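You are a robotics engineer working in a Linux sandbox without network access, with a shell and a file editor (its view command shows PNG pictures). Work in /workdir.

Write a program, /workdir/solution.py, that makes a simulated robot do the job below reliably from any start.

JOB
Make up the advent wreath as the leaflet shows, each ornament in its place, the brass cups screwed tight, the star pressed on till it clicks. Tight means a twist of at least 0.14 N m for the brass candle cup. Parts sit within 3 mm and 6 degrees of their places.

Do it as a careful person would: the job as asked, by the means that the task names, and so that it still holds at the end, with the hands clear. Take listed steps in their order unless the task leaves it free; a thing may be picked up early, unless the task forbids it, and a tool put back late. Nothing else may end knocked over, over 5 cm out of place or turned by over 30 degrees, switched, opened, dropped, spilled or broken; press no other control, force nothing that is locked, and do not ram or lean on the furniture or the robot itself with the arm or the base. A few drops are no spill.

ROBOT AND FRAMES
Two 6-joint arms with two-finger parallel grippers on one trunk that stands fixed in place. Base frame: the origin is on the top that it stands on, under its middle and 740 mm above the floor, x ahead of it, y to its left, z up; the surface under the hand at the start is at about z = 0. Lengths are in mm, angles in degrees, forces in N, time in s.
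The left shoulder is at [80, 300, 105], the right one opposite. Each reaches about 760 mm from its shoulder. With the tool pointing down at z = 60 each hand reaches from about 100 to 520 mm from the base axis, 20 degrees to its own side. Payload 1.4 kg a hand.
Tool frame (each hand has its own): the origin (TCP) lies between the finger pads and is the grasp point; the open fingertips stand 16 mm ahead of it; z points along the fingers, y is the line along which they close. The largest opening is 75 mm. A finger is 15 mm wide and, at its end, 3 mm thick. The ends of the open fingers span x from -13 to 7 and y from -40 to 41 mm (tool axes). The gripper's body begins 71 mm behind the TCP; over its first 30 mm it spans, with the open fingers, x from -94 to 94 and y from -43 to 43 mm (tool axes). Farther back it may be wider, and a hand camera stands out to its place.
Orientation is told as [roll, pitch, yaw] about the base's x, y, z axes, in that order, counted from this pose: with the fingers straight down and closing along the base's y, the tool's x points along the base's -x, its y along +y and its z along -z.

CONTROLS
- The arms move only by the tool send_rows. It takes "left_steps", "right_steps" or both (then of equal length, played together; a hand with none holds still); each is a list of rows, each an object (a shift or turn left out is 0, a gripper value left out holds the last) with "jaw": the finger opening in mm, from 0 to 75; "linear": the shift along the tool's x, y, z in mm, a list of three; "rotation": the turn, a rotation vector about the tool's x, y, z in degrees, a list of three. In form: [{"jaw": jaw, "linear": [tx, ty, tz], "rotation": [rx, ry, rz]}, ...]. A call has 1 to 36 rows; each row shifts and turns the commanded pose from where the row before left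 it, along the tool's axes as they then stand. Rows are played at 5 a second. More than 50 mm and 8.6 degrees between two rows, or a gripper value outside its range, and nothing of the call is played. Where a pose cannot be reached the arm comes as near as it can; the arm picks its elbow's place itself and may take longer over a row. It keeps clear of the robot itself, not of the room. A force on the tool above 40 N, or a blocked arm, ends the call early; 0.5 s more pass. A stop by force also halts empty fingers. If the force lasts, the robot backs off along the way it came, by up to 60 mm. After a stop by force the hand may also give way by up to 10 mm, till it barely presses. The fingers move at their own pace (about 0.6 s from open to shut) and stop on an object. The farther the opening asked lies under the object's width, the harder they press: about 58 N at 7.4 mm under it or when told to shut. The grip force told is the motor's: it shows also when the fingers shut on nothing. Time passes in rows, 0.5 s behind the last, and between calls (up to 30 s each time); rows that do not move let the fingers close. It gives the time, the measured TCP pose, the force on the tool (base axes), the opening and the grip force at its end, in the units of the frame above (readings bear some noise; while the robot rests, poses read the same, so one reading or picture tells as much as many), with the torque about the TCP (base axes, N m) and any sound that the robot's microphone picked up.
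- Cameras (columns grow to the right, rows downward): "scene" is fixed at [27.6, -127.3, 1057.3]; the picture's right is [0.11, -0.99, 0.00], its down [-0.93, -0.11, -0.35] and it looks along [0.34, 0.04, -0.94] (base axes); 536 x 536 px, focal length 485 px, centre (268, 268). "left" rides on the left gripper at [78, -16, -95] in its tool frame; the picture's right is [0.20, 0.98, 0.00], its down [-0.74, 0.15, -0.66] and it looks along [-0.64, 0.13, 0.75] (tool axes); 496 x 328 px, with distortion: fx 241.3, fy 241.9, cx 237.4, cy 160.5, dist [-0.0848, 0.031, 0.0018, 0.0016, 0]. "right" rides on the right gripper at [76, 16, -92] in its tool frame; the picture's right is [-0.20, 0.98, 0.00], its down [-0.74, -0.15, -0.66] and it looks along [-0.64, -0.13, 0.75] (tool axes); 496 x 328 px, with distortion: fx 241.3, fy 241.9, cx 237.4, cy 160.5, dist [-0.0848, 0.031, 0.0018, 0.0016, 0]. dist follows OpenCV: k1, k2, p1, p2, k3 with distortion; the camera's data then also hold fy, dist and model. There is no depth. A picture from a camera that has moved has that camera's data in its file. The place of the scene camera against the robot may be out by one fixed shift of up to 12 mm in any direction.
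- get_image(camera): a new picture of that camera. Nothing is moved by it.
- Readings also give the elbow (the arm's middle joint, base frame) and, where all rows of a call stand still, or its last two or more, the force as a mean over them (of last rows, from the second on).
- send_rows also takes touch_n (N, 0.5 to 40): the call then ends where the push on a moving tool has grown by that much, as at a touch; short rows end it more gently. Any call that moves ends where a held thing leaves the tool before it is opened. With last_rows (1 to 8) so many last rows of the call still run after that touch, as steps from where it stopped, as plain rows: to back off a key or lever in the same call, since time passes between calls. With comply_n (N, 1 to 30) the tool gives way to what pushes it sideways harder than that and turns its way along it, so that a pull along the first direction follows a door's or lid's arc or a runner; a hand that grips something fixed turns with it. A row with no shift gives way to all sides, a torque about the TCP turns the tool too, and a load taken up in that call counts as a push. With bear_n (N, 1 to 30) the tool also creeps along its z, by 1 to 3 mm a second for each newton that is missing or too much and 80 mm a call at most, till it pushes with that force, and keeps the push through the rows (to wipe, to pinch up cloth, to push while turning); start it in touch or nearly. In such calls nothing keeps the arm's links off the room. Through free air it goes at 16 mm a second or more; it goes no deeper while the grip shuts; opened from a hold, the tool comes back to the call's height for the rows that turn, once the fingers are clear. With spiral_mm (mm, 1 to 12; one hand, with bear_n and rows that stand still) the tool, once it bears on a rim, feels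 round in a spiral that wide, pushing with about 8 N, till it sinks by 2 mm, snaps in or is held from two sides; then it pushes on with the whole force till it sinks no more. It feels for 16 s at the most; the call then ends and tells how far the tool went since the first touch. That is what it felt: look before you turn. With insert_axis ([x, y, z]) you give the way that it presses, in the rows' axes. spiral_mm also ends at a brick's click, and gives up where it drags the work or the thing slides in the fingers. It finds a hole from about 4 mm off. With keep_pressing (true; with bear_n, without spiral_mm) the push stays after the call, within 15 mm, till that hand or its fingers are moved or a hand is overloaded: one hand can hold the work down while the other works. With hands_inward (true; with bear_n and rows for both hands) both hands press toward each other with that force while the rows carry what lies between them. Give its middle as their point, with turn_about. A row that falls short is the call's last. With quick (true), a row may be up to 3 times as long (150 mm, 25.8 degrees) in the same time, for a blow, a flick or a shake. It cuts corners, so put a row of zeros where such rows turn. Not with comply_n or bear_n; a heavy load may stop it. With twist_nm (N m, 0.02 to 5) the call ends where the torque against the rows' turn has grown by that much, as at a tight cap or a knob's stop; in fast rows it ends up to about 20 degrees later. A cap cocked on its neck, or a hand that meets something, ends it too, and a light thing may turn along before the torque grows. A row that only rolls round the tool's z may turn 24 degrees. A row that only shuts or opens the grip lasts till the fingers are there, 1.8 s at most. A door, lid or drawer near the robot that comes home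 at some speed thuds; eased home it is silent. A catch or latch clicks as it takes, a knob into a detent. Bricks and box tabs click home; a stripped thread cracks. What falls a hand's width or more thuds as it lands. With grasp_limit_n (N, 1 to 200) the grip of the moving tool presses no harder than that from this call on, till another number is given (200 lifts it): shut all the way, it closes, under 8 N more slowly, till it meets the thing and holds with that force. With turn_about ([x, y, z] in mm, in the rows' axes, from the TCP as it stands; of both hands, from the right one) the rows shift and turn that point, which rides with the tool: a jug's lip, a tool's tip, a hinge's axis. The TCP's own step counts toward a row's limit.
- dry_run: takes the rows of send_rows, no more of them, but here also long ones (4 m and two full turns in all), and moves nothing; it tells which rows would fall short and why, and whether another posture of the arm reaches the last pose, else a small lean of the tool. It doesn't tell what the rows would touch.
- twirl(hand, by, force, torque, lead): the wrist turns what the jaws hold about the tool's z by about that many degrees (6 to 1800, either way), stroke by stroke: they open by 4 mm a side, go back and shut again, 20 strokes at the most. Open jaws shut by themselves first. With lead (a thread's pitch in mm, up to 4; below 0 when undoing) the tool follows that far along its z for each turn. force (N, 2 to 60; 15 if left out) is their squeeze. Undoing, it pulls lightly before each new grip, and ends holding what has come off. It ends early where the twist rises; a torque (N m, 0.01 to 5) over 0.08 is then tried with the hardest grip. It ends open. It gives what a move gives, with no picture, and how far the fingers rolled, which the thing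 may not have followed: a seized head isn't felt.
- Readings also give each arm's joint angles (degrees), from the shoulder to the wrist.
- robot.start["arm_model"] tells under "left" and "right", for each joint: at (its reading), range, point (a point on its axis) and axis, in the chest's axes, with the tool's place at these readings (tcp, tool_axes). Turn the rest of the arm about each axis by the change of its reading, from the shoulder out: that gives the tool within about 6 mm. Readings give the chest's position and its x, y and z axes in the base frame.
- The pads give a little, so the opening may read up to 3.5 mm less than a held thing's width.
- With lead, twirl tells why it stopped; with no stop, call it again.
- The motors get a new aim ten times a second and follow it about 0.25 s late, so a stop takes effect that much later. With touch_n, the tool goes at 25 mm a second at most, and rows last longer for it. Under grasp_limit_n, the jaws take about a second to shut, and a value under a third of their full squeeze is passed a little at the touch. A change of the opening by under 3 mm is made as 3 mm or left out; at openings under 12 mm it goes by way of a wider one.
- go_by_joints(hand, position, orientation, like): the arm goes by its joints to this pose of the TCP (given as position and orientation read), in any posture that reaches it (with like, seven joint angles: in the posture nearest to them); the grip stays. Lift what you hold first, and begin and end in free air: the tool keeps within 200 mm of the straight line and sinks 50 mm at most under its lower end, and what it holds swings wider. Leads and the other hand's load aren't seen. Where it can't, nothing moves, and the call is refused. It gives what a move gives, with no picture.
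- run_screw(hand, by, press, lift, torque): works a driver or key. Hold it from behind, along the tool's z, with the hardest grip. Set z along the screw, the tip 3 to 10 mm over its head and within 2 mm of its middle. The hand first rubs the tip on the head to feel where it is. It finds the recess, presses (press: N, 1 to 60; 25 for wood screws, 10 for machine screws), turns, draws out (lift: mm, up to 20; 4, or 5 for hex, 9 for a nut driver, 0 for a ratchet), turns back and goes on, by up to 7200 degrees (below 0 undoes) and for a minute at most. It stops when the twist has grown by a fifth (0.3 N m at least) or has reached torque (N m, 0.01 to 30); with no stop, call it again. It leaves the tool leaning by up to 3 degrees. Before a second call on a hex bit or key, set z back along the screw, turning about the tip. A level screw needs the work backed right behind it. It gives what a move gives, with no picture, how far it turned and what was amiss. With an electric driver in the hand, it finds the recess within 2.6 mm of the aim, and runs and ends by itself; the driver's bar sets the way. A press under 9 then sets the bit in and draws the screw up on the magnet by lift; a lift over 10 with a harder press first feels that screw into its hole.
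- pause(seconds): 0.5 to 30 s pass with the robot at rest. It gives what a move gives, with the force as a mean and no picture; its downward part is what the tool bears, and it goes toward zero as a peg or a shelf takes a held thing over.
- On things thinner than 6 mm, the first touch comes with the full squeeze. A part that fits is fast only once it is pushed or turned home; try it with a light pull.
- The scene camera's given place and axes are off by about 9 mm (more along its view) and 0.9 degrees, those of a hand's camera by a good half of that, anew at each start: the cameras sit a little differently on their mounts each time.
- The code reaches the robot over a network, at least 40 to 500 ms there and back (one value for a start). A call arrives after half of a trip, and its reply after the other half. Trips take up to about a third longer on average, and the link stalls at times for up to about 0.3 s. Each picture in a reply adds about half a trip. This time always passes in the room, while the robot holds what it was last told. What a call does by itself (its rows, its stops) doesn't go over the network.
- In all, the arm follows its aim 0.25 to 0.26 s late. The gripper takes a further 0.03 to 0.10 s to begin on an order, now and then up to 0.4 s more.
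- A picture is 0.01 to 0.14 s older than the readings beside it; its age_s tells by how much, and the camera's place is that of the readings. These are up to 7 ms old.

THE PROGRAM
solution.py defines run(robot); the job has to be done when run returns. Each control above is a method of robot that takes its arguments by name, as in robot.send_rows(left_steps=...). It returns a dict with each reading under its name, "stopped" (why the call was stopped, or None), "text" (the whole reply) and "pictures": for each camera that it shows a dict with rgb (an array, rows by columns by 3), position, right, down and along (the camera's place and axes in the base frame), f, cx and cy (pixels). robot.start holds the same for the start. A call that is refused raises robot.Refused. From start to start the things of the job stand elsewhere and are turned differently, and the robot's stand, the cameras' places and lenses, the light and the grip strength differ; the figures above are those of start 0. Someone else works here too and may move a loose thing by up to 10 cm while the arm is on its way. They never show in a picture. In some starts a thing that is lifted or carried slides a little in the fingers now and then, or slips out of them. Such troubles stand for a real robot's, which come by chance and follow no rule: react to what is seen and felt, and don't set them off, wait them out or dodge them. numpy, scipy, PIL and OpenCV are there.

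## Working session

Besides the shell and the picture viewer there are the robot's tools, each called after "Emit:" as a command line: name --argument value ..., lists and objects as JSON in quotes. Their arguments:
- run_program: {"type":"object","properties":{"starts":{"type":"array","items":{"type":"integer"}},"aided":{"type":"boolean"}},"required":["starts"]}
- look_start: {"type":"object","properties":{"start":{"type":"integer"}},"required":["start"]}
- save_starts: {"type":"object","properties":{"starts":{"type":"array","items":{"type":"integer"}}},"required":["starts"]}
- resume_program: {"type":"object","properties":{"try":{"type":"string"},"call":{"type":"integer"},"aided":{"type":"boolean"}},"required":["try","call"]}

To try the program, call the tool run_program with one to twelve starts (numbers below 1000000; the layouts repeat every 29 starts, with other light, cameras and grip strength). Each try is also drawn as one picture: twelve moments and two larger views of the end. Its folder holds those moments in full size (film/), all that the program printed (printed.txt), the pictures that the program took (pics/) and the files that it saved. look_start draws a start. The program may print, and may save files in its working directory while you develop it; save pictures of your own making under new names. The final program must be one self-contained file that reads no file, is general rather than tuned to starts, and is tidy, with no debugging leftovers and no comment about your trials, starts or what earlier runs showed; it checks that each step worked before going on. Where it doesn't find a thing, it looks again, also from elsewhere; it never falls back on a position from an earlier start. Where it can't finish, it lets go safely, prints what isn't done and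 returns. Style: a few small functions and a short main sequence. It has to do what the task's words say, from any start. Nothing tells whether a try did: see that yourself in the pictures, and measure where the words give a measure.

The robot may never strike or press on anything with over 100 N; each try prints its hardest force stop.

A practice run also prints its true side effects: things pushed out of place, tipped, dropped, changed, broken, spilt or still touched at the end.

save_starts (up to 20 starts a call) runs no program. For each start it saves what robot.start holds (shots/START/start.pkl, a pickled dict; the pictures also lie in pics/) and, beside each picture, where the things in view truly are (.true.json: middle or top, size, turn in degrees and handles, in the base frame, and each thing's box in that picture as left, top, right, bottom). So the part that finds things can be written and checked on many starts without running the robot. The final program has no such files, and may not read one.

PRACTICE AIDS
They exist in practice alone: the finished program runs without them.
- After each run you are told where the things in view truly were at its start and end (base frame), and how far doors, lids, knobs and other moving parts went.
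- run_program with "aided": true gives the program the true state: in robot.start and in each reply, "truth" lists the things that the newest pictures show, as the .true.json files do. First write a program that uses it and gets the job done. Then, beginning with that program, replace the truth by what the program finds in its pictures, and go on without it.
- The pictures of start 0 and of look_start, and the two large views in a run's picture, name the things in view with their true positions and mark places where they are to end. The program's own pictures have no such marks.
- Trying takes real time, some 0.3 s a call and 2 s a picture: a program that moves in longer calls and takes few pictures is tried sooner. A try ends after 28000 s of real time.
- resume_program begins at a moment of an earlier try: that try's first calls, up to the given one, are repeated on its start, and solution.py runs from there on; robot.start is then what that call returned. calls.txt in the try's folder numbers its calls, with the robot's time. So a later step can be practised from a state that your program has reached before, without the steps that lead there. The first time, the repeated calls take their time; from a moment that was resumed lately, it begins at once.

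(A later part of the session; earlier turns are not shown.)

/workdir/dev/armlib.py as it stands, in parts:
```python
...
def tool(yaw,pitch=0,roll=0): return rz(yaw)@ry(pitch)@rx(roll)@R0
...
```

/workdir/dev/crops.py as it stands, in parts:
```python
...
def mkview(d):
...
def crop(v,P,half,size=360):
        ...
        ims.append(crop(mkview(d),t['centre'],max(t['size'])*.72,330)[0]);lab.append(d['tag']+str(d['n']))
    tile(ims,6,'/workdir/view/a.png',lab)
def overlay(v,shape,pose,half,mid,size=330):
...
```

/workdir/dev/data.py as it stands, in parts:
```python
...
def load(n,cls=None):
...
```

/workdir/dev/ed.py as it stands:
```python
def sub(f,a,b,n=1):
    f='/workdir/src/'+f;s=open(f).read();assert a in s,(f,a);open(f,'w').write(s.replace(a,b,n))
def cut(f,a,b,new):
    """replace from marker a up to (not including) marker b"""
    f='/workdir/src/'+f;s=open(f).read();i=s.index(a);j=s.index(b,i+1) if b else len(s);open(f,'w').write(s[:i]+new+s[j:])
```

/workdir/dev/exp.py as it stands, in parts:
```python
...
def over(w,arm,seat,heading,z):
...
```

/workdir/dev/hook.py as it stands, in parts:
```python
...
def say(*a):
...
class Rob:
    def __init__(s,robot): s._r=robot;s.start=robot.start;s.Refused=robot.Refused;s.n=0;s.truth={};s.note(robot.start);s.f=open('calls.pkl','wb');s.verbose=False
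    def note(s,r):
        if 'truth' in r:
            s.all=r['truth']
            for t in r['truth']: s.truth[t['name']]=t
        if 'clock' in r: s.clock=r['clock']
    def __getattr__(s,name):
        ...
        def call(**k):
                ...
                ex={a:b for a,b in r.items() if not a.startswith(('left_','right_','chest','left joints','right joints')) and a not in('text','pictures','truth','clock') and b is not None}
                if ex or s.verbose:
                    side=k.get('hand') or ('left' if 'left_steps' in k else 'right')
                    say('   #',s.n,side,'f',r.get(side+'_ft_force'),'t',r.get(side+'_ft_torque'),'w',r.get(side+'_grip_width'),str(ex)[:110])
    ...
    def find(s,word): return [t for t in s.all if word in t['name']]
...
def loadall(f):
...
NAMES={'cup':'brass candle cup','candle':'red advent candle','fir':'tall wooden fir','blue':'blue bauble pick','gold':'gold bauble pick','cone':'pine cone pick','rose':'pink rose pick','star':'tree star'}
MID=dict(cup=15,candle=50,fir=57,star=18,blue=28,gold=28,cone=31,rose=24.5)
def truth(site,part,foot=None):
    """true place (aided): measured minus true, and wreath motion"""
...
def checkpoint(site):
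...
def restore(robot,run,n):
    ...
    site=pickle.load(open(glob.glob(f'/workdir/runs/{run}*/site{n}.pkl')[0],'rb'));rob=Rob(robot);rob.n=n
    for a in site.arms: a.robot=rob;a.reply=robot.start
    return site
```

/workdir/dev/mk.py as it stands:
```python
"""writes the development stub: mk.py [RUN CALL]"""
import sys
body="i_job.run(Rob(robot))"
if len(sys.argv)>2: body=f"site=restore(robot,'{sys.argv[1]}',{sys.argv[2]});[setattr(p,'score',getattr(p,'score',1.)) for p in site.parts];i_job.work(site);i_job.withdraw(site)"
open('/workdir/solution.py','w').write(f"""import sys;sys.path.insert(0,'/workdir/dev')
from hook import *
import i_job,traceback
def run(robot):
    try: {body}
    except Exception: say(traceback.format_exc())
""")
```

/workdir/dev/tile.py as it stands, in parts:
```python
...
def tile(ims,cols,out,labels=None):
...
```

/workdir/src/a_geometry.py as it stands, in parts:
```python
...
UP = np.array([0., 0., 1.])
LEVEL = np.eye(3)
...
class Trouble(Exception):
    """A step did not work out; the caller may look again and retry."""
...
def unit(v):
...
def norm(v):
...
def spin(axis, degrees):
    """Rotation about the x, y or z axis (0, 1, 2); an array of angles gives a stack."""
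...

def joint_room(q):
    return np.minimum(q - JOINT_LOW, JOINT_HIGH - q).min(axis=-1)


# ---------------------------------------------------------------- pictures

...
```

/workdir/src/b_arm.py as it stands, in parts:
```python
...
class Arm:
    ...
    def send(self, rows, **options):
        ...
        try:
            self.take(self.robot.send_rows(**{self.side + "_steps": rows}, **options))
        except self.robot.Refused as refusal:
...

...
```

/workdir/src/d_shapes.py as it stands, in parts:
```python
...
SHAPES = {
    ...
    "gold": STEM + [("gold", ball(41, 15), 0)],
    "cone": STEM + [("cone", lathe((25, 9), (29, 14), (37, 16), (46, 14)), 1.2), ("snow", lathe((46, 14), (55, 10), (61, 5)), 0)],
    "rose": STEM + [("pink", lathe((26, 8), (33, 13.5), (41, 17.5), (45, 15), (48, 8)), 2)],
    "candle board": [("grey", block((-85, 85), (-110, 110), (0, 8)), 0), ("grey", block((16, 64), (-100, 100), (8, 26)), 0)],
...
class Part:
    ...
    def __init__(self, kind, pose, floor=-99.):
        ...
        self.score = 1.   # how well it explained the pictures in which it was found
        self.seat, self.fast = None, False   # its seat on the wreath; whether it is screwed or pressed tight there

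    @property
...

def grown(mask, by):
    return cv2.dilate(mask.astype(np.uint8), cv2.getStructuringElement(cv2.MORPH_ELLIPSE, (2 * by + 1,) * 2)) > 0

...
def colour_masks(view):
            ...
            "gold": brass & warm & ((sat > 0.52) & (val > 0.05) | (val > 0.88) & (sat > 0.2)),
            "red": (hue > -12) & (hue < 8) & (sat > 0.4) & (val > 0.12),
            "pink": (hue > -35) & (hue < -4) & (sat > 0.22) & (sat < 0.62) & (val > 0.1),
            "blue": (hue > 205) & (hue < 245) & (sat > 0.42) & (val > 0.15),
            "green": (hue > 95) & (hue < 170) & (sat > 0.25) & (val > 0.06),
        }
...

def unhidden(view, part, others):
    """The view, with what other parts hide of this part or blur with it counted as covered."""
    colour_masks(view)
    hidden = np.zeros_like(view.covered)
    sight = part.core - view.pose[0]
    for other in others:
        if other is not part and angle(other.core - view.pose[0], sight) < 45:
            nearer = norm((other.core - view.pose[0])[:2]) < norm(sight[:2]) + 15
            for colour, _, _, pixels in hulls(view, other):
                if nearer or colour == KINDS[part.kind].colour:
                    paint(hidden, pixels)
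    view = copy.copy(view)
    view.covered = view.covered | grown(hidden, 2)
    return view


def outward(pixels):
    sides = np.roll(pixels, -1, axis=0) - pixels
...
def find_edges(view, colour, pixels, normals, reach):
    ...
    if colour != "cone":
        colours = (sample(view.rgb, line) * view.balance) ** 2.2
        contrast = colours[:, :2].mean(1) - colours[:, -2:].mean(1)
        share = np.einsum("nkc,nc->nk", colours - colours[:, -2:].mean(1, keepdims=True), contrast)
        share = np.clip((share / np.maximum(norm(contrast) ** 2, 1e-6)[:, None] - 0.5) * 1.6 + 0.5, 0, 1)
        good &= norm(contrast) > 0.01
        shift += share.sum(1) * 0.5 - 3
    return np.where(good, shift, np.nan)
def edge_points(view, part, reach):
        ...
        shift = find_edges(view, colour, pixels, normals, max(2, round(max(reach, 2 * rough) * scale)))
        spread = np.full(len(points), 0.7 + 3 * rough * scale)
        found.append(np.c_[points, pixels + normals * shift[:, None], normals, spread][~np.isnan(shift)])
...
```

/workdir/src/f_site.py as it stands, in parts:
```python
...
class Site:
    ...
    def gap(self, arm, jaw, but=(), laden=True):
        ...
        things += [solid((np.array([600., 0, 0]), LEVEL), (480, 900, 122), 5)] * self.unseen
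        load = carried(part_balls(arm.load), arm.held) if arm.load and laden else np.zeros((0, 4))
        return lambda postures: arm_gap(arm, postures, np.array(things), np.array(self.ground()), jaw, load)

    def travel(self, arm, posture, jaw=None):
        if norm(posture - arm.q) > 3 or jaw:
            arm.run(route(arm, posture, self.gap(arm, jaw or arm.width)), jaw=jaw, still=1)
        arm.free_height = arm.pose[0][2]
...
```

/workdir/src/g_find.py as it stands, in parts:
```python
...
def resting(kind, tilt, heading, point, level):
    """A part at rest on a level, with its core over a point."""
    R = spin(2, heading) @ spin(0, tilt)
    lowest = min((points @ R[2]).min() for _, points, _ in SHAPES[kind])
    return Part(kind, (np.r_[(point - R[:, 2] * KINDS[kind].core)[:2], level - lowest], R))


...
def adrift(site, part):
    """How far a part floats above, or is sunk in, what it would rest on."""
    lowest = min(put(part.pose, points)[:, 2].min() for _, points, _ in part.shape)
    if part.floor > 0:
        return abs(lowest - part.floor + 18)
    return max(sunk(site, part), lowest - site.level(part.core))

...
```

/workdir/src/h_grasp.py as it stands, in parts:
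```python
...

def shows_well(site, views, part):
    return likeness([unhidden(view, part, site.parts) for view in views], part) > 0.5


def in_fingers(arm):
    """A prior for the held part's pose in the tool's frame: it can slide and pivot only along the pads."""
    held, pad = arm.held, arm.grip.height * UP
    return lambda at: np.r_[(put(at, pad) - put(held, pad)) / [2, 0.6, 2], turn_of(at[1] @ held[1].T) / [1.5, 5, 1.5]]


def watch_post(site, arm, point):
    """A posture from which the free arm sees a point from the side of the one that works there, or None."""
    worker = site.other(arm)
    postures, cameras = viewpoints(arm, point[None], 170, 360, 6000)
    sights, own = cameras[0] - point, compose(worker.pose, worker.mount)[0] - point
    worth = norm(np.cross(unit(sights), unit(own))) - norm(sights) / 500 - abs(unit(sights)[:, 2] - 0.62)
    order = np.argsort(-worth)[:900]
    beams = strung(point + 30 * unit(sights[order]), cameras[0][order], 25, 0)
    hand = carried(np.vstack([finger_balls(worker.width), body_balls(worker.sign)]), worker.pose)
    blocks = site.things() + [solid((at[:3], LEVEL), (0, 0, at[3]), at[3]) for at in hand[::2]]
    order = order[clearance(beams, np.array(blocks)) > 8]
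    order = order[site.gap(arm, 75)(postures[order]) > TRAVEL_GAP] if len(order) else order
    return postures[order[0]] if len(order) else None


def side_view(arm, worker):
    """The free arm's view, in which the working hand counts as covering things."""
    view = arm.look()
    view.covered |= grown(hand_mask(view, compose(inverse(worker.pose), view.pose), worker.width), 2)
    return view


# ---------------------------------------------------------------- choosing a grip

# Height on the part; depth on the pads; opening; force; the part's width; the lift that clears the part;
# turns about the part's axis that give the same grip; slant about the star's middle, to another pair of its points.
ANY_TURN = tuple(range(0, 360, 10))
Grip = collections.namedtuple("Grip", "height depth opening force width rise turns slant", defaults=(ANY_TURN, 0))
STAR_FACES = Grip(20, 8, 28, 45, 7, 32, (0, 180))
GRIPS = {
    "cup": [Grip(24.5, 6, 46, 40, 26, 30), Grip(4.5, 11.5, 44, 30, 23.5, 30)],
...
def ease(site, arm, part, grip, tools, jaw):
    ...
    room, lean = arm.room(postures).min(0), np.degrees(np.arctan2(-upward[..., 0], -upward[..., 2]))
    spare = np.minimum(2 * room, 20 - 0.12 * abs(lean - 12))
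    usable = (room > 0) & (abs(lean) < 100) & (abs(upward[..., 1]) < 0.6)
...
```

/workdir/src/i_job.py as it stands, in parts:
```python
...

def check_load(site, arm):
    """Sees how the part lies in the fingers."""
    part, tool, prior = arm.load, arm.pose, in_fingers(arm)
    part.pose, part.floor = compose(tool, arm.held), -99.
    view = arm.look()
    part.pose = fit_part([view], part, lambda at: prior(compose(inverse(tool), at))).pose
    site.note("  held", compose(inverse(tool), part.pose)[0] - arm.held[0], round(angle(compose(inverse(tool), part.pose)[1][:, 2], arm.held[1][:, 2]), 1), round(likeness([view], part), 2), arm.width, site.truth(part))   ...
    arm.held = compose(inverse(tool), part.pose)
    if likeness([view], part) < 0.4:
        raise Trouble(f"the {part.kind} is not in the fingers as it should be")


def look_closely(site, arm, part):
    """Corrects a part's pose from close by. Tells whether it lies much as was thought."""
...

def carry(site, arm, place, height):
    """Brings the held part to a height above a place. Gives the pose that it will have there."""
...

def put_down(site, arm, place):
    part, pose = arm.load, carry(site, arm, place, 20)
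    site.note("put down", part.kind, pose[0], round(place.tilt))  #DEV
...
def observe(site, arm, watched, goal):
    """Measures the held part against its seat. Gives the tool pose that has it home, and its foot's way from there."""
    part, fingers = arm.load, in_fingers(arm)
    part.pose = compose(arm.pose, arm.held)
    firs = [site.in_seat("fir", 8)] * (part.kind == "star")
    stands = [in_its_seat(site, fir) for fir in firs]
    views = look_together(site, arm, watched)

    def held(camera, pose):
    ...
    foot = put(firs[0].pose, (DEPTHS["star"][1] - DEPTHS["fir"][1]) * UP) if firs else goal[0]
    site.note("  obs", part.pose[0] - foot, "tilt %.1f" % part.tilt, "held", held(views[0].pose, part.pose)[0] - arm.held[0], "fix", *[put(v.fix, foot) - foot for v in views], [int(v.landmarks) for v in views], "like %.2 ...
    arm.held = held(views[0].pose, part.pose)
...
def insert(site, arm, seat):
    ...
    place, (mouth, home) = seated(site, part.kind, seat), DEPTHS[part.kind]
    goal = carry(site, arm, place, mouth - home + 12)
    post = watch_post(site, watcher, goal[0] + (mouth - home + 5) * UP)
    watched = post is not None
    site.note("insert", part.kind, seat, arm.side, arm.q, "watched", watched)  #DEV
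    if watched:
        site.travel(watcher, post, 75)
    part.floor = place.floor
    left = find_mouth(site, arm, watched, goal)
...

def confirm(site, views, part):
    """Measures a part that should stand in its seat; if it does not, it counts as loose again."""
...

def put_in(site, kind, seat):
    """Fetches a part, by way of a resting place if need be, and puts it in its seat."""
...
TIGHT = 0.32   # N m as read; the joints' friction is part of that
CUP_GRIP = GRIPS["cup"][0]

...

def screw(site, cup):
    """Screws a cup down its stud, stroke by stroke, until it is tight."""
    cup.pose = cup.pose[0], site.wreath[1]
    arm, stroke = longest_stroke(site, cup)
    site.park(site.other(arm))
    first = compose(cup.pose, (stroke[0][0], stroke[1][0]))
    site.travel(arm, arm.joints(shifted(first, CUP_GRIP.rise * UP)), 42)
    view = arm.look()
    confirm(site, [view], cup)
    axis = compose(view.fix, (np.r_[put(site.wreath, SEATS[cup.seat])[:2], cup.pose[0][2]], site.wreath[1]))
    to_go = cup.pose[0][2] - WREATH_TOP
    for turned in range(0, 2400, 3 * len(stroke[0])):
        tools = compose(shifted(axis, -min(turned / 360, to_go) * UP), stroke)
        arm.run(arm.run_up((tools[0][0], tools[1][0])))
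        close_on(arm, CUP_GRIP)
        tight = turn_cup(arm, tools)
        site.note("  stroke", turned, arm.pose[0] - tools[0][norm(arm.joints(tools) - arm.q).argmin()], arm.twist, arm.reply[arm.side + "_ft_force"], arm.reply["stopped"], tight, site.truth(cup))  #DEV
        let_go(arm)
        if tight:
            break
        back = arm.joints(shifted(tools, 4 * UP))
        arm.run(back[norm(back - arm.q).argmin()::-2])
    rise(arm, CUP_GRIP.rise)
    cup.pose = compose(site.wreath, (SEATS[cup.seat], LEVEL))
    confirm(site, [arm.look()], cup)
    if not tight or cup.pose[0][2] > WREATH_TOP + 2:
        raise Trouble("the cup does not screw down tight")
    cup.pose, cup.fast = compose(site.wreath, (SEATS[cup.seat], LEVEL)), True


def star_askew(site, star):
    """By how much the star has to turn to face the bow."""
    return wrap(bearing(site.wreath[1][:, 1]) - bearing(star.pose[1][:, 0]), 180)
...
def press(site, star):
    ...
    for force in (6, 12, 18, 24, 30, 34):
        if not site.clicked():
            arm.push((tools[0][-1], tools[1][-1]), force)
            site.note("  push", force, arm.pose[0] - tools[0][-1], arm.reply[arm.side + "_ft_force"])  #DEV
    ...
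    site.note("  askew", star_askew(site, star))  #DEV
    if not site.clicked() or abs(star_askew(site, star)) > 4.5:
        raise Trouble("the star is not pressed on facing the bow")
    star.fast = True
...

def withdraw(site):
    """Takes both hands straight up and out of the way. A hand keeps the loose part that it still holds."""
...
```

```bash
cd /workdir; python - <<'E'
import sys;sys.path.insert(0,'dev')
from hook import *
for n,name,k,r in loadall('runs/029_start6/calls.pkl'):
    if 841<=n<=845 and name=='send_rows': print(n,len(k['left_steps']),r['left_position'],r['left_ft_force'],r['left_grip_width'],r['left_gripper_force'],r['text'][:80].replace('\n',' '))
    if 814<=n<=818 and name=='send_rows': print(n,len(k['right_steps']),r['right_position'],r['right_ft_force'],r['right_grip_width'],r['right_gripper_force'])
    if n==844: print(r['text'][:1500])
E
```

```text
814 6 [357.2, 84.1, 98.8] [5.5, 7.2, 2.5] 40.9 0.0
815 5 [357.7, 84.8, 94.5] [-2.6, -1.9, -1.8] 40.9 0.0
816 2 [357.6, 84.9, 94.7] [0.9, 1.6, 0.9] 20.0 24.7
817 6 [358.6, 83.4, 139.2] [-6.5, -8.0, -5.3] 20.0 25.0
841 5 [351.7, 131.0, 101.0] [4.0, -2.5, 0.7] 40.5 0.1 clock: 2051.3 left_position: [351.7, 131.0, 101.0] left_orientation: [-0.7, -26.
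842 5 [352.4, 130.3, 94.8] [-0.4, 0.9, 0.7] 40.5 0.0 clock: 2053.2 left_position: [352.4, 130.3, 94.8] left_orientation: [-0.7, -27.0
843 2 [352.0, 130.3, 93.5] [-1.5, 1.3, -0.5] 19.8 21.0 clock: 2055.2 left_position: [352.0, 130.3, 93.5] left_orientation: [-0.7, -26.6
844 6 [352.5, 132.2, 135.4] [-0.4, -0.6, -3.3] 19.6 24.7 clock: 2057.3 left_position: [352.5, 132.2, 135.4] left_orientation: [-0.8, -26.
clock: 2057.3
left_position: [352.5, 132.2, 135.4]
left_orientation: [-0.8, -26.3, -55.9]
left_ft_force: [-0.4, -0.6, -3.3]
left_ft_torque: [-0.06, -0.04, 0.0]
left_grip_width: 19.6
left_gripper_force: 24.7
left_joint angles: [26.6, 1.5, 0.0, 101.6, 54.0, 76.8, -26.7]
left_elbow: [84.0, 288.2, 368.9]
right_position: [319.7, -308.6, 251.4]
right_orientation: [-2.3, -29.0, -0.5]
right_ft_force: [0.1, 1.1, -0.9]
right_ft_torque: [-0.02, -0.04, 0.02]
right_grip_width: 31.9
right_gripper_force: 0.1
right_joint angles: [-0.4, -13.1, 0.0, 88.3, 75.8, 92.3, 0.1]
right_elbow: [20.1, -300.0, 362.0]
left joints allow a turn about the tool's z of: [90.0, -150.0]
chest position: [0.0, -0.1, 104.9]
chest axes: [[1.0, 0.0, 0.0], [0.0, 1.0, 0.0], [0.0, 0.0, 1.0]]
```

```bash
cd /workdir; python - <<'E'
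import sys;sys.path.insert(0,'dev')
from ed import *
# A: keep the wrist away from the shoulder's axis
sub('a_geometry.py','''def joint_room(q):
    return np.minimum(q - JOINT_LOW, JOINT_HIGH - q).min(axis=-1)
''','''def joint_room(q):
    """Degrees left to the nearest joint limit, or to where the wrist would stand over the shoulder."""
    out = np.sin(np.radians(np.cumsum(q[..., 1:4], -1) - [0, 13.8, 0])) @ [264, 252, 74] + 20
    return np.minimum(np.minimum(q - JOINT_LOW, JOINT_HIGH - q).min(axis=-1), (out - 50) / 4)
''')
# C: masks and edges
sub('d_shapes.py','''            "red": (hue > -12) & (hue < 8) & (sat > 0.4) & (val > 0.12),
            "pink": (hue > -35) & (hue < -4) & (sat > 0.22) & (sat < 0.62) & (val > 0.1),
            "blue": (hue > 205) & (hue < 245) & (sat > 0.42) & (val > 0.15),
''','''            "red": (hue > -12) & (hue < 8) & (sat > 0.4) & (sat * val > 0.05),
            "pink": (hue > -35) & (hue < -4) & (sat > 0.22) & (sat < 0.62) & (val > 0.1),
            "blue": (hue > 205) & (hue < 245) & (sat > 0.42) & (sat * val > 0.045),
''')
sub('d_shapes.py','''        colours = (sample(view.rgb, line) * view.balance) ** 2.2
        contrast = colours[:, :2].mean(1) - colours[:, -2:].mean(1)
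''','''        colours = sample(view.rgb, line) * view.balance
        good &= norm(colours[:, :2].mean(1) - colours[:, -2:].mean(1)) > 0.14
        colours **= 2.2
        contrast = colours[:, :2].mean(1) - colours[:, -2:].mean(1)
''')
sub('d_shapes.py','''        good &= norm(contrast) > 0.01
''','')
cut('d_shapes.py','def unhidden','def outward','''def unhidden(view, part, others):
    """The view, with what other parts hide of this part or blur with it counted as covered."""
    colour_masks(view)
    hidden = np.zeros_like(view.covered)
    sight, foot = part.core - view.pose[0], max(part.floor, lowest(part))
    for other in others:
        if other is not part and angle(other.core - view.pose[0], sight) < 45:
            alike = KINDS[other.kind].colour == KINDS[part.kind].colour
            if alike or norm((other.core - view.pose[0])[:2]) < norm(sight[:2]) + 15:
                for _, _, _, pixels in hulls(view, other if alike else Part(other.kind, other.pose, max(other.floor, foot))):
                    paint(hidden, pixels)
    view = copy.copy(view)
    view.covered = view.covered | grown(hidden, 2)
    return view


''')
sub('d_shapes.py','''def grown(mask, by):''','''def lowest(part):
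    return min(put(part.pose, points)[:, 2].min() for _, points, _ in part.shape)


def grown(mask, by):''')
sub('d_shapes.py',"spread = np.full(len(points), 0.7 + 3 * rough * scale)","spread = np.full(len(points), 0.7 + rough * scale * np.sqrt(len(points) / 3 + 4))")
sub('d_shapes.py','lathe((25, 9), (29, 14), (37, 16), (46, 14)), 1.2)','lathe((24, 10), (27, 15), (37, 16), (46, 14)), 2)')
sub('g_find.py','''    R = spin(2, heading) @ spin(0, tilt)
    lowest = min((points @ R[2]).min() for _, points, _ in SHAPES[kind])
    return Part(kind, (np.r_[(point - R[:, 2] * KINDS[kind].core)[:2], level - lowest], R))
''','''    R = spin(2, heading) @ spin(0, tilt)
    return Part(kind, (np.r_[(point - R[:, 2] * KINDS[kind].core)[:2], level - lowest(Part(kind, (0 * UP, R)))], R))
''')
sub('g_find.py','''    lowest = min(put(part.pose, points)[:, 2].min() for _, points, _ in part.shape)
    if part.floor > 0:
        return abs(lowest - part.floor + 18)
    return max(sunk(site, part), lowest - site.level(part.core))''','''    if part.floor > 0:
        return abs(lowest(part) - part.floor + 18)
    return max(sunk(site, part), lowest(part) - site.level(part.core))''')
E
cat > /tmp/a.py <<'E'
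import sys;sys.path.insert(0,'dev')
from crops import *
from i_job import *
D=loadall('runs/029_start6/views.pkl')
def ov(v,part,half=40,size=300):
    im,M=crop(v,put(part.pose,KINDS[part.kind].core*.8*UP),half,size);T=lambda p:tuple(np.round((M@[p[0],p[1],1])*16).astype(int))
    for c,r,P,px,n in outline(v,part):
        for p in px: cv2.circle(im,T(p),10,(255,255,0),-1,cv2.LINE_AA,4)
    for p in edge_points(v,part,3)[1]: cv2.circle(im,T(p),10,(255,0,255),-1,cv2.LINE_AA,4)
    return im
MIDN={k:v for k,v in NAMES.items()};ims=[]
site=pickle.load(open('runs/029_start6/site607.pkl','rb'))
for i,kind,slide in[(81,'blue',0),(114,'cone',0),(128,'rose',0),(142,'gold',0),(162,'candle',0),(163,'candle',0),(173,'candle',0),(174,'candle',0),(175,'candle',0),(59,'fir',0),(27,'cup',0),(29,'cup',0),(28,'cup',0),(31,'cup',0),(54,'cup',0)]:
    v=mkview(D[i]);tool=D[i]['tool'];t=min([t for t in D[i]['truth'] if t['name']==NAMES[kind]],key=lambda t:norm(t['centre']-tool[0]))
    g=GRIPS[kind][0];c=put(tool,g.depth*UP);c[2]=t['centre'][2]+g.height-MID[kind]
    part=Part(kind,(c-g.height*UP,LEVEL));held=compose(inverse(tool),part.pose);pad=g.height*UP
    pr=lambda at:(lambda at:np.r_[(put(at, pad) - put(held, pad)) / [2, 0.6, 2], turn_of(at[1] @ held[1].T) / [1.5, 5, 1.5]])(compose(inverse(tool),at))
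    f=fit_part([v],part,pr);h=compose(inverse(tool),f.pose)
    print(i,kind,'pad',put(h,pad)-put(held,pad),'turn',turn_of(h[1]@held[1].T),'true tilt',t['tilt'],'z err %.1f'%(put(f.pose,MID[kind]*UP)[2]-t['centre'][2]),'like %.2f'%likeness([v],f))
    ims.append(ov(v,f,60 if kind in('candle','fir') else 35))
tile(ims,5,'/workdir/view/a.png',[str(i) for i in range(len(ims))])
E
python /tmp/a.py
```

```text
81 blue pad [-5.06 -0.63  1.2 ] turn [ 0.49  0.98 -0.25] true tilt 1 z err 2.9 like 0.95
114 cone pad [ 0.44 -0.08  0.59] turn [ 0.57 -5.24 -0.13] true tilt 8 z err -0.7 like 0.87
128 rose pad [-1.83  0.24  0.51] turn [ 0.04 -0.82 -0.06] true tilt 0 z err 0.4 like 0.83
142 gold pad [-1.23 -0.72  0.45] turn [ 0.98  1.53 -1.19] true tilt 1 z err 0.5 like 0.96
162 candle pad [-1.03  0.21 -1.21] turn [ 0.07  0.15 -0.04] true tilt 0 z err 1.5 like 0.93
163 candle pad [-1.15  0.1  -0.62] turn [ 0.41 -4.92 -0.27] true tilt 4 z err 1.2 like 0.89
173 candle pad [-1.84  0.42 -1.02] turn [-0.03  0.6  -0.12] true tilt 0 z err 1.7 like 0.93
174 candle pad [-0.24  0.3  -0.49] turn [ 0.36 -0.42  0.18] true tilt 0 z err 0.5 like 0.91
175 candle pad [-1.35  0.42  0.72] turn [ 0.77  6.7  -0.12] true tilt 6 z err -0.1 like 0.92
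59 fir pad [-2.46 -0.17  1.79] turn [1.67 2.76 0.09] true tilt 2 z err -1.2 like 0.93
27 cup pad [-0.04  0.43 -1.42] turn [ 1.4  -0.35 -0.75] true tilt 1 z err 1.4 like 1.00
29 cup pad [ 0.39  0.03 -0.87] turn [-1.69 -4.52  0.66] true tilt 2 z err 0.8 like 0.99
28 cup pad [-0.17  0.25 -0.94] turn [-0.7  -0.38  0.22] true tilt 1 z err 1.0 like 0.98
31 cup pad [ 0.54  0.01 -0.74] turn [-1.61 -4.42  0.24] true tilt 1 z err 0.6 like 1.00
54 cup pad [ 1.7   0.04 -0.84] turn [-1.23 -4.84  0.22] true tilt 0 z err 0.6 like 1.00
```

View /workdir/view/a.png

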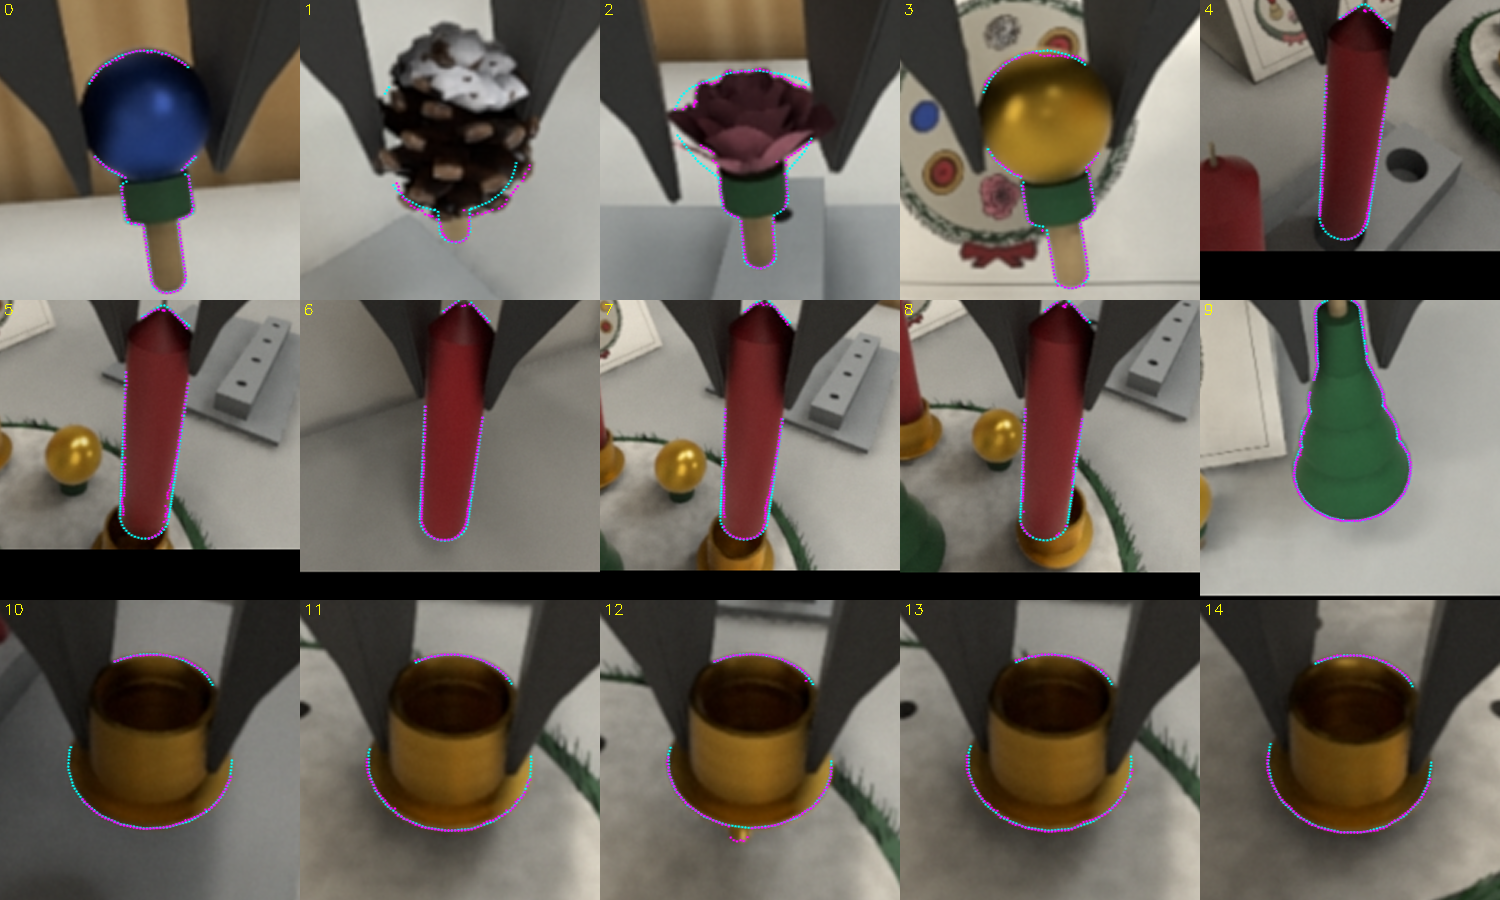

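```bash
cd /workdir; python - <<'E'
import sys;sys.path.insert(0,'dev')
from ed import *
sub('d_shapes.py','''[("pink", lathe((26, 8), (33, 13.5), (41, 17.5), (45, 15), (48, 8)), 2)]''','''[("pink", lathe((26, 7), (33, 11.5)), 2), ("pink", lathe((33, 11.5), (39, 17.5), (45, 14.5), (48, 8)), 2)]''')
sub('d_shapes.py',"0.7 + rough * scale","0.9 + rough * scale")
cut('h_grasp.py','def shows_well','def side_view','''def shows_well(site, views, part):
    return max(likeness([unhidden(view, part, site.parts)], part) for view in views) > 0.45


def in_fingers(arm):
    """A prior for the held part's pose in the tool's frame: it can slide and pivot only along the pads."""
    held, pad = arm.held, put(inverse(arm.held), arm.grip.depth * UP)
    return lambda at: np.r_[(put(at, pad) - put(held, pad)) / [2, 0.6, 2], turn_of(at[1] @ held[1].T) / [1.5, 3, 1.5]]


def allow_for_slip(site, arm, view):
    """Takes up a slide or pivot of the held part that is too large for a fit to find."""
    part, tool, pad = arm.load, arm.pose, arm.grip.depth * UP
    part.pose = compose(tool, arm.held)
    view, down, tried = unhidden(view, part, site.parts), unit(-tool[1][2] * [1, 0, 1]), []
    for slide, pivot in itertools.product(range(-8, 29, 4), range(-36, 37, 12)):
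        held = compose((pad + slide * down, spin(1, pivot)), shifted(arm.held, -pad))
        tried.append((likeness([view], part.at(compose(tool, held))) - abs(slide) / 250 - abs(pivot) / 200, held, slide, pivot))
    _, arm.held, slide, pivot = max(tried, key=lambda trial: trial[0])
    if slide or pivot: site.note("  SLIP", slide, pivot)  #DEV
    part.pose = compose(tool, arm.held)


def watch_post(site, arm, point):
    """A posture from which the free arm sees a point from the side of the one that works there, or None."""
    worker = site.other(arm)
    postures, cameras = viewpoints(arm, point[None], 170, 400, 8000)
    sights, own = cameras[0] - point, compose(worker.pose, worker.mount)[0] - point
    worth = norm(np.cross(unit(sights), unit(own))) - norm(sights) / 500 - abs(unit(sights)[:, 2] - 0.55)
    hand = carried(np.vstack([finger_balls(worker.width), body_balls(worker.sign)]), worker.pose)
    blocks = site.things() + [solid((at[:3], LEVEL), (0, 0, at[3]), at[3]) for at in hand[::2]]
    clear = clearance(strung(point + 30 * unit(sights), cameras[0], 25, 0), np.array(blocks)) > 8
    postures, worth = postures[clear], worth[clear]
    gaps = site.gap(arm, 75)(postures) if clear.any() else np.zeros(1)
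    return postures[np.argmax(worth + np.minimum(gaps, 50) / 120 - 9 * (gaps < TRAVEL_GAP))] if gaps.max() > TRAVEL_GAP else None


def watch(site, arm, point):
    """Sends the free arm to watch a point. Tells whether it got there."""
    for _ in range(2):
        if (post := watch_post(site, arm, point)) is not None:
            try:
                site.travel(arm, post, 75)
                return True
            except Trouble as trouble:
                site.note("  no watch", trouble)  #DEV
                site.park(arm)
    return False


''')
sub('h_grasp.py',"    _, arm.held, slide, pivot = max(tried","    _, arm.held, slide, pivot = max(tried")
cut('h_grasp.py','# Height on the part; depth','LEANS =','''# Height on the part; depth on the pads; opening; force; the part's width; the lift that clears the part; the best lean;
# turns about the part's axis that give the same grip; slant about the star's middle, to another pair of its points.
ANY_TURN = tuple(range(0, 360, 10))
Grip = collections.namedtuple("Grip", "height depth opening force width rise lean turns slant", defaults=(ANY_TURN, 0))
STAR_FACES = Grip(20, 8, 28, 45, 7, 32, 15, (0, 180))
GRIPS = {
    "cup": [Grip(24.5, 6, 46, 40, 26, 30, 12), Grip(4.5, 11.5, 44, 30, 23.5, 30, 12)],
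    "candle": [Grip(70, 9, 40, 30, 20, 45, 24), Grip(55, 9, 40, 30, 20, 45, 24)],
    "fir": [Grip(97, 6, 38, 30, 19.5, 38, 24), Grip(66, 6, 52, 30, 30, 45, 24)],
    "star": [STAR_FACES] + [Grip(23.6, 12.5, 48, 30, 33, 30, 24, (90, 270), slant) for slant in (0, 72, 144)],
    "blue": [Grip(41, 6, 48, 30, 29, 38, 33)],
    "gold": [Grip(41, 6, 48, 30, 29, 38, 33)],
    "cone": [Grip(39, 6, 52, 25, 30.5, 40, 39)],
    "rose": [Grip(39, 6, 56, 10, 34.5, 38, 33)],
}
''')
sub('h_grasp.py',"20 - 0.12 * abs(lean - 12))","20 - 0.14 * abs(lean - grip.lean))")
cut('i_job.py','def check_load','def look_closely','''def check_load(site, arm):
    """Sees how the part lies in the fingers. Tells whether it shows there."""
    part, tool, view = arm.load, arm.pose, arm.look()
    part.floor = -99.
    allow_for_slip(site, arm, view)
    prior = in_fingers(arm)
    part.pose = fit_part([unhidden(view, part, site.parts)], part, lambda at: prior(compose(inverse(tool), at))).pose
    site.note("  held", compose(inverse(tool), part.pose)[0] - arm.held[0], round(angle(compose(inverse(tool), part.pose)[1][:, 2], arm.held[1][:, 2]), 1), round(likeness([view], part), 2), arm.width, site.truth(part))  #DEV
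    arm.held = compose(inverse(tool), part.pose)
    return shows_well(site, [view], part)


''')
sub('i_job.py','''    check_load(site, arm)
    return True
''','''    if not check_load(site, arm):
        raise Trouble(f"the {part.kind} is not in the fingers as it should be")
    return True
''')
cut('i_job.py','def carry','def put_down','''def carry(site, arm, place):
    """Brings the held part above a place. Gives the pose that it will have there."""
    spare, pose = easiest_turn(site, arm, place)
    if spare < 1:
        raise Trouble(f"the {place.kind} cannot be put there as it is held")
    site.travel(arm, arm.joints(shifted(compose(pose, inverse(arm.held)), arm.grip.rise * UP)))
    return pose


''')
sub('i_job.py',"carry(site, arm, place, 20)","carry(site, arm, place)")
sub('i_job.py','''    part, fingers = arm.load, in_fingers(arm)
    part.pose = compose(arm.pose, arm.held)
    firs = [site.in_seat("fir", 8)] * (part.kind == "star")
    stands = [in_its_seat(site, fir) for fir in firs]
    views = look_together(site, arm, watched)
''','''    part, views = arm.load, look_together(site, arm, watched)
    allow_for_slip(site, arm, views[0])
    firs = [site.in_seat("fir", 8)] * (part.kind == "star")
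    fingers, stands = in_fingers(arm), [in_its_seat(site, fir) for fir in firs]
''')
sub('i_job.py','''    goal = carry(site, arm, place, mouth - home + 12)
    post = watch_post(site, watcher, goal[0] + (mouth - home + 5) * UP)
    watched = post is not None
    site.note("insert", part.kind, seat, arm.side, arm.q, "watched", watched)  #DEV
    if watched:
        site.travel(watcher, post, 75)
''','''    goal = carry(site, arm, place)
    watched = watch(site, watcher, goal[0] + (mouth - home + 5) * UP)
    site.note("insert", part.kind, seat, arm.side, arm.q.round(), "watched", watched)  #DEV
''')
cut('i_job.py','def confirm','def put_in','''def stands_right(site, views, part):
    """Whether a part that has been measured in these views stands in its seat."""
    away = part.pose[0] - seated(site, part.kind, part.seat).pose[0]
    site.note("  stands", part.kind, part.seat, away, "tilt %.1f" % part.tilt, "fix %.1f" % max(norm(put(v.fix, part.core) - part.core) for v in views), "like %.2f" % max(likeness([unhidden(v, part, site.parts)], part) for v in views), site.truth(part))  #DEV
    return norm(away[:2]) < 4 and away[2] < 2.8 and part.tilt < 7 and shows_well(site, views, part)


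def confirm(site, views, part):
    prior = in_its_seat(site, part)
    measure(site, views, [part], lambda _, poses: prior(poses[0]))
    if not stands_right(site, views, part):
        raise Trouble(f"the {part.kind} does not stand in its seat")


''')
cut('i_job.py','def screw','def star_askew','''def screw(site, cup):
    """Screws a cup down its stud, stroke by stroke, until it is tight."""
    cup.pose = cup.pose[0], site.wreath[1]
    arm, stroke = longest_stroke(site, cup)
    site.park(site.other(arm))
    site.travel(arm, arm.joints(shifted(compose(cup.pose, (stroke[0][0], stroke[1][0])), CUP_GRIP.rise * UP)), 42)
    view = arm.look()
    confirm(site, [view], cup)
    home = compose(site.wreath, (SEATS[cup.seat], LEVEL))
    while not cup.fast:
        if cup.turned > 1.6 * THREAD:
            cup.turned = 0
            raise Trouble("the cup does not screw down")
        tools = compose(compose(view.fix, shifted(home, max(THREAD - cup.turned, 0) / 360 * UP)), stroke)
        arm.run(arm.run_up((tools[0][0], tools[1][0])))
        close_on(arm, CUP_GRIP)
        cup.fast = turn_cup(arm, tools)
        reached = norm(arm.joints(tools) - arm.q).argmin()
        cup.turned += 3 * reached
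        if cup.fast or cup.turned < 250: site.note("  stroke", cup.turned, arm.pose[0] - tools[0][reached], arm.twist, arm.reply[arm.side + "_ft_force"], cup.fast, site.truth(cup))  #DEV
        let_go(arm)
        if not cup.fast:
            arm.run(arm.joints(shifted(tools, 4 * UP))[reached::-2])
    cup.fast = False
    rise(arm, CUP_GRIP.rise)
    confirm(site, [arm.look()], cup)
    if cup.turned < 0.8 * THREAD and cup.pose[0][2] > WREATH_TOP + 2.5:
        raise Trouble("the cup sticks before it is down")
    cup.pose, cup.fast = home, True


''')
sub('i_job.py','''    while not cup.fast:
        if cup.turned > 1.6 * THREAD:''','''    tight = False
    while not tight:
        if cup.turned > 1.6 * THREAD:''')
sub('i_job.py','cup.fast = turn_cup(arm, tools)','tight = turn_cup(arm, tools)')
sub('i_job.py','if cup.fast or cup.turned < 250','if tight or cup.turned < 250')
sub('i_job.py','"_ft_force"], cup.fast,','"_ft_force"], tight,')
sub('i_job.py','''        if not cup.fast:
            arm.run(arm.joints(shifted(tools, 4 * UP))[reached::-2])
    cup.fast = False
''','''        if not tight:
            arm.run(arm.joints(shifted(tools, 4 * UP))[reached::-2])
''')
sub('i_job.py','''CUP_GRIP = GRIPS''','''THREAD = 1440   # degrees from the first turn of a cup to the last, at 1 mm a turn
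CUP_GRIP = GRIPS''')
sub('d_shapes.py','''        self.seat, self.fast = None, False   # its seat on the wreath; whether it is screwed or pressed tight there
''','''        self.seat = None   # on the wreath
        self.turned, self.fast = 0, False   # how far it has been screwed in; whether it is screwed or pressed tight
''')
sub('i_job.py','''    if not site.clicked() or abs(star_askew(site, star)) > 4.5:
        raise Trouble("the star is not pressed on facing the bow")''','''    if not site.clicked():
        raise Trouble("the star has not clicked")''')
cut('i_job.py','def withdraw',None,'''def follow_wreath(site, views):
    """Moves the wreath, and what stands on it, to where the views show it."""
    for _ in range(2):
        measure(site, views, [], lambda *_: [])
        seen = [compose(view.fix, site.wreath) for view in views]
        now = wreath_pose(*np.median([[*at[:2], bearing(axes[:, 0])] for at, axes in seen], axis=0))
        site.note("  wreath", now[0] - site.wreath[0], round(bearing(now[1][:, 0]) - bearing(site.wreath[1][:, 0]), 1))  #DEV
        motion, site.wreath = compose(now, inverse(site.wreath)), now
        for thing in views + [part for part in site.parts if part.seat is not None]:
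            thing.pose = compose(motion, thing.pose)


def review(site):
    """Looks the wreath over from all sides and forgets what is not in its seat. Gives the steps that are left."""
    views = [view for arm in site.arms for view in survey_views(site, arm, put(site.wreath, SEATS + 25 * UP), 3)]
    follow_wreath(site, views)
    for part in [part for part in site.parts if part.seat is not None and not (part.kind == "cup" and part.fast)]:
        part.pose = fit_part([unhidden(view, part, site.parts) for view in views], part, in_its_seat(site, part)).pose
        if not stands_right(site, views, part):
            site.parts.remove(part)
        elif part.kind == "star" and abs(star_askew(site, part)) > 4.5:
            part.fast = False
        if part.kind == "star": site.note("  askew", star_askew(site, part))  #DEV
    return undone(site)


def withdraw(site):
    """Takes both hands straight up and out of the way. A hand keeps the loose part that it still holds."""
    for arm in site.arms:
        arm.send([{}])
        if not arm.load or arm.width < 0.7 * arm.grip.width:
            let_go(arm)
        path = arm.line(shifted(arm.pose, max(arm.free_height - arm.pose[0][2], 0) * UP), 8)
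        arm.follow(np.vstack([arm.q, path[arm.room(path) > -2]]), free=False)
    for arm in sorted(site.arms, key=lambda arm: -arm.pose[0][2]):
        site.park(arm)


def put_away(site, arm):
    """Puts the held part down on the table, as it suits the way it is held."""
    kind = arm.load.kind
    places = [resting(kind, tilt, heading, spot, 0) for spot, _ in free_spots(site, 4)
              for tilt in KINDS[kind].tilts if tilt % 180 == 0 or tilt > 60 for heading in range(0, 360 if tilt else 1, 30)]
    put_down(site, arm, max(places, key=lambda place: easiest_turn(site, arm, place)[0] + 5 * (round(place.tilt) in KINDS[kind].stable)))


def clear_hands(site):
    withdraw(site)
    for arm in site.arms:
        if arm.load:
            put_away(site, arm)


def regroup(site, start_over):
    """After trouble: gets the hands clear and, unless one is to try again with what it holds, looks everything over."""
    clear_hands(site) if start_over else withdraw(site)
    if not any(arm.load for arm in site.arms):
        site.unseen = True
        review(site)
        survey(site)


def work(site):
    """Does the steps in their order, each with several tries, until a review finds nothing left to do."""
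    troubles, muddled = collections.Counter(), False
    while undone(site) or muddled or review(site):
        step = (undone(site) or [None])[0]
        try:
            if muddled:
                regroup(site, troubles[step] % 2 == 0)
            else:
                do_step(site, *step)
            muddled = False
        except Trouble as trouble:
            site.note("TROUBLE", step, trouble)  #DEV
            troubles[step] += 1
            muddled = True
            if troubles[step] > 4:
                raise
        if not muddled: site.checkpoint()  #DEV


def run(robot):
    site = Site(robot)
    try:
        learn_arms(site)
        survey(site)
        site.checkpoint()  #DEV
        work(site)
        print("The wreath is made up.")
    except Trouble as trouble:
        print(f"Stopped: {trouble}. Not done:", ", ".join(f"{kind} in seat {seat}" for kind, seat in undone(site)))
        clear_hands(site)
''')
s=open('dev/hook.py').read()
s=s.replace('''    for a in site.arms: a.robot=rob;a.reply=robot.start
''','''    for a in site.arms: a.robot=rob;a.reply=robot.start
    for p in site.parts: p.turned=getattr(p,'turned',0)
''')
s=s.replace("                if ex or s.verbose:","                if ex and 'torque grew' not in str(ex) or s.verbose:")
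s+='''def verdict(rob):
    """true final state, from all that was seen in the last views (aided)"""
    if not hasattr(rob,'all'): return
    T={}
    for ts in rob.last[-6:]:
        for t in ts: T[t['name'],tuple(np.round(np.array(t['centre'])/6))]=t
    W=[t for t in T.values() if t['name']=='wreath base']
    if not W: return say('VERDICT no wreath')
    W=W[0];a=np.radians(W['yaw']+90);c=np.array(W['centre'][:2])+8.7*np.array([np.cos(a),np.sin(a)]);bad=[]
    for k,seat,z in [('cup',s,34) for s in(1,3,5,7)]+[('candle',s,45) for s in(1,3,5,7)]+[('fir',8,16.5),('star',8,122),('blue',2,16.5),('cone',0,16.5),('rose',4,16.5),('gold',6,16.5)]:
        p=c+(74*np.array([np.cos(a+seat*np.pi/4),np.sin(a+seat*np.pi/4)]) if seat<8 else 0);ts=[t for t in T.values() if t['name']==NAMES[k]]
        t=min(ts,key=lambda t:np.linalg.norm(t['centre'][:2]-p)) if ts else None
        if t is None: bad.append(f'{k}{seat} unseen');continue
        d=np.linalg.norm(t['centre'][:2]-p);y=(t['yaw']-W['yaw']+90)%180-90
        if d>2.7 or abs(t['foot_top_z'][0]-z)>.6 or t.get('tilt',0)>3 or k=='star' and abs(y)>3: bad.append(f"{k}{seat} off {d:.0f} z {t['foot_top_z'][0]} tilt {t.get('tilt')} yaw {y}")
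    say('VERDICT',bad or 'OK','clock',rob.clock,'cpu %.0f'%time.process_time())
'''
s=s.replace("s.n=0;s.truth={};","s.n=0;s.truth={};s.last=[];")
s=s.replace("            s.all=r['truth']\n","            s.all=r['truth']\n            if r.get('pictures'): s.last=s.last[-8:]+[s.all]\n")
open('dev/hook.py','w').write(s)
open('dev/mk.py','w').write('''"""writes the development stub, with a frozen copy of the sources: mk.py [RUN CALL]"""
import sys
body="i_job.run(rob:=Rob(robot))"
if len(sys.argv)>2: body=f"site=restore(robot,'{sys.argv[1]}',{sys.argv[2]});rob=site.arms[0].robot;i_job.work(site)"
open('/workdir/solution.py','w').write(f"""import sys;sys.path.insert(0,'/workdir/dev')
from hook import *
import i_job,traceback
def run(robot):
    try: {body}
    except Exception: say(traceback.format_exc())
    verdict(rob)
""")
''')
E
grep -n "pictures" dev/hook.py; python - <<'E'
import sys;sys.path.insert(0,'/workdir/dev')
from hook import *
C=loadall('/workdir/runs/029_start6/calls.pkl');print([ (c[1],'truth' in c[3]) for c in C[:6]])
E
ls runs/029_start6/pics | head -5; ls runs/029_start6/pics | wc -l
```

```text
15:            if r.get('pictures'): s.last=s.last[-8:]+[s.all]
22:            pickle.dump((s.n,name,k,{a:b for a,b in r.items() if a!='pictures'}),s.f);s.f.flush()
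24:                ex={a:b for a,b in r.items() if not a.startswith(('left_','right_','chest','left joints','right joints')) and a not in('text','pictures','truth','clock') and b is not None}
[('send_rows', True), ('get_image', True), ('send_rows', True), ('send_rows', True), ('send_rows', True), ('send_rows', True)]
172_right.json
172_right.png
178_right.json
178_right.png
181_right.json
352
```

```bash
cd /workdir; python - <<'E'
import sys;sys.path.insert(0,'dev')
from ed import *
cut('i_job.py','def work(site)','def run(robot)','''def work(site):
    """Does the steps in their order, each with several tries, until a review finds nothing left to do."""
    troubles, count = collections.Counter(), 0
    while True:
        try:
            if count:
                regroup(site, start_over=count % 2 == 0)
            while undone(site):
                do_step(site, *undone(site)[0])
                site.checkpoint()  #DEV
            review(site)
            if not undone(site):
                return
            raise Trouble("the wreath is not as it should be")
        except Trouble as trouble:
            site.note("TROUBLE", undone(site)[:1], trouble)  #DEV
            troubles[len(undone(site))] += 1
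            if (count := troubles[len(undone(site))]) > 4:
                raise


''')
sub('i_job.py',''' and forgets what is not in its seat. Gives the steps that are left."""''',''' and forgets what is not in its seat."""''')
sub('i_job.py','''star_askew(site, part))  #DEV
    return undone(site)
''','''star_askew(site, part))  #DEV
''')
cut('f_site.py','''        load = carried(part_balls''','    def travel','''        load = carried(part_balls(arm.load), arm.held) if arm.load and laden else np.zeros((0, 4))
        things, ground = np.array(things), np.array(self.ground())
        return lambda postures: np.concatenate([arm_gap(arm, some, things, ground, jaw, load) for some in np.array_split(
            postures.reshape(-1, 6), postures.size // 200 + 1)]).reshape(postures.shape[:-1])

''')
E
cat > /tmp/a.py <<'E'
import sys;sys.path.insert(0,'dev')
from crops import *
from i_job import *
import resource
C={n:r for n,name,k,r in loadall('runs/029_start6/calls.pkl') if name!='get_image'}
site=pickle.load(open(f'runs/029_start6/site460.pkl','rb'))
for a in site.arms: a.take(C[469])
t=time.time();print(watch_post(site,site.arms[1],put(site.wreath,SEATS[3])+12*UP),time.time()-t)
t=time.time();w,p=plan_way(site,[p for p in site.parts if p.kind=='star'],seated(site,'star',8));print(w.spare,time.time()-t)
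t=time.time();print(survey_postures(site,site.arms[0],put(site.wreath, SEATS + 25 * UP), 3),time.time()-t)
t=time.time();print(survey_postures(site,site.arms[0],table_cells(site,35), 7),time.time()-t)
print(site.gap(site.arms[0],75)(np.zeros((0,6))))
print(resource.getrusage(0).ru_maxrss/1000)
E
OMP_NUM_THREADS=1 python /tmp/a.py; python dev/mk.py
```

```text
[ 22.49 -37.4  115.9   81.2  -26.42 -45.83] 0.3895561695098877
Traceback (most recent call last):
  File "/tmp/a.py", line 9, in <module>
    t=time.time();w,p=plan_way(site,[p for p in site.parts if p.kind=='star'],seated(site,'star',8));print(w.spare,time.time()-t)
                      ~~~~~~~~^^^^^^^^^^^^^^^^^^^^^^^^^^^^^^^^^^^^^^^^^^^^^^^^^^^^^^^^^^^^^^^^^^^^^^
  File "/workdir/src/h_grasp.py", line 218, in plan_way
    raise Trouble(f"no hand can get at the {goal.kind}")
a_geometry.Trouble: no hand can get at the star
```

```bash
cd /workdir; sed -i "s/^t=time.time();w,p=plan_way/site=pickle.load(open(f'runs\/029_start6\/site565.pkl','rb'))\nfor a in site.arms: a.take(C[566-1]);a.read_q=HOME*1.\n&/" /tmp/a.py; OMP_NUM_THREADS=1 python /tmp/a.py
```

```text
[ 22.49 -37.4  115.9   81.2  -26.42 -45.83] 0.3856520652770996
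12.278080171682388 0.7105481624603271
[array([-57.42,  13.49,  69.46,  79.22,   6.45, -35.77]), array([-72.71,  23.05,  61.87,  72.69, -20.56, -89.89]), array([-75.27,  11.45,  81.84,  71.55, -22.28,  86.39])] 0.07336640357971191
[array([20.95, -8.52, 99.51, 84.43,  1.5 , 11.93]), array([-17.83,  -5.25,  99.58,  84.25,  -4.75, -22.89]), array([-24.94,   8.07,  90.3 ,  79.8 ,  32.69, -47.17]), array([ -8.66,  -1.22,  90.78,  78.77,   7.15, -81.6 ]), array([-63.04,  17.9 ,  64.67,  82.01,  -6.58, -99.59]), array([-69.18, -12.62,  89.46,  78.77,   3.07, -35.8 ]), array([-71.8 ,   3.64,  72.57,  82.89,  -8.63, 103.91])] 0.08402538299560547
[]
289.64
```

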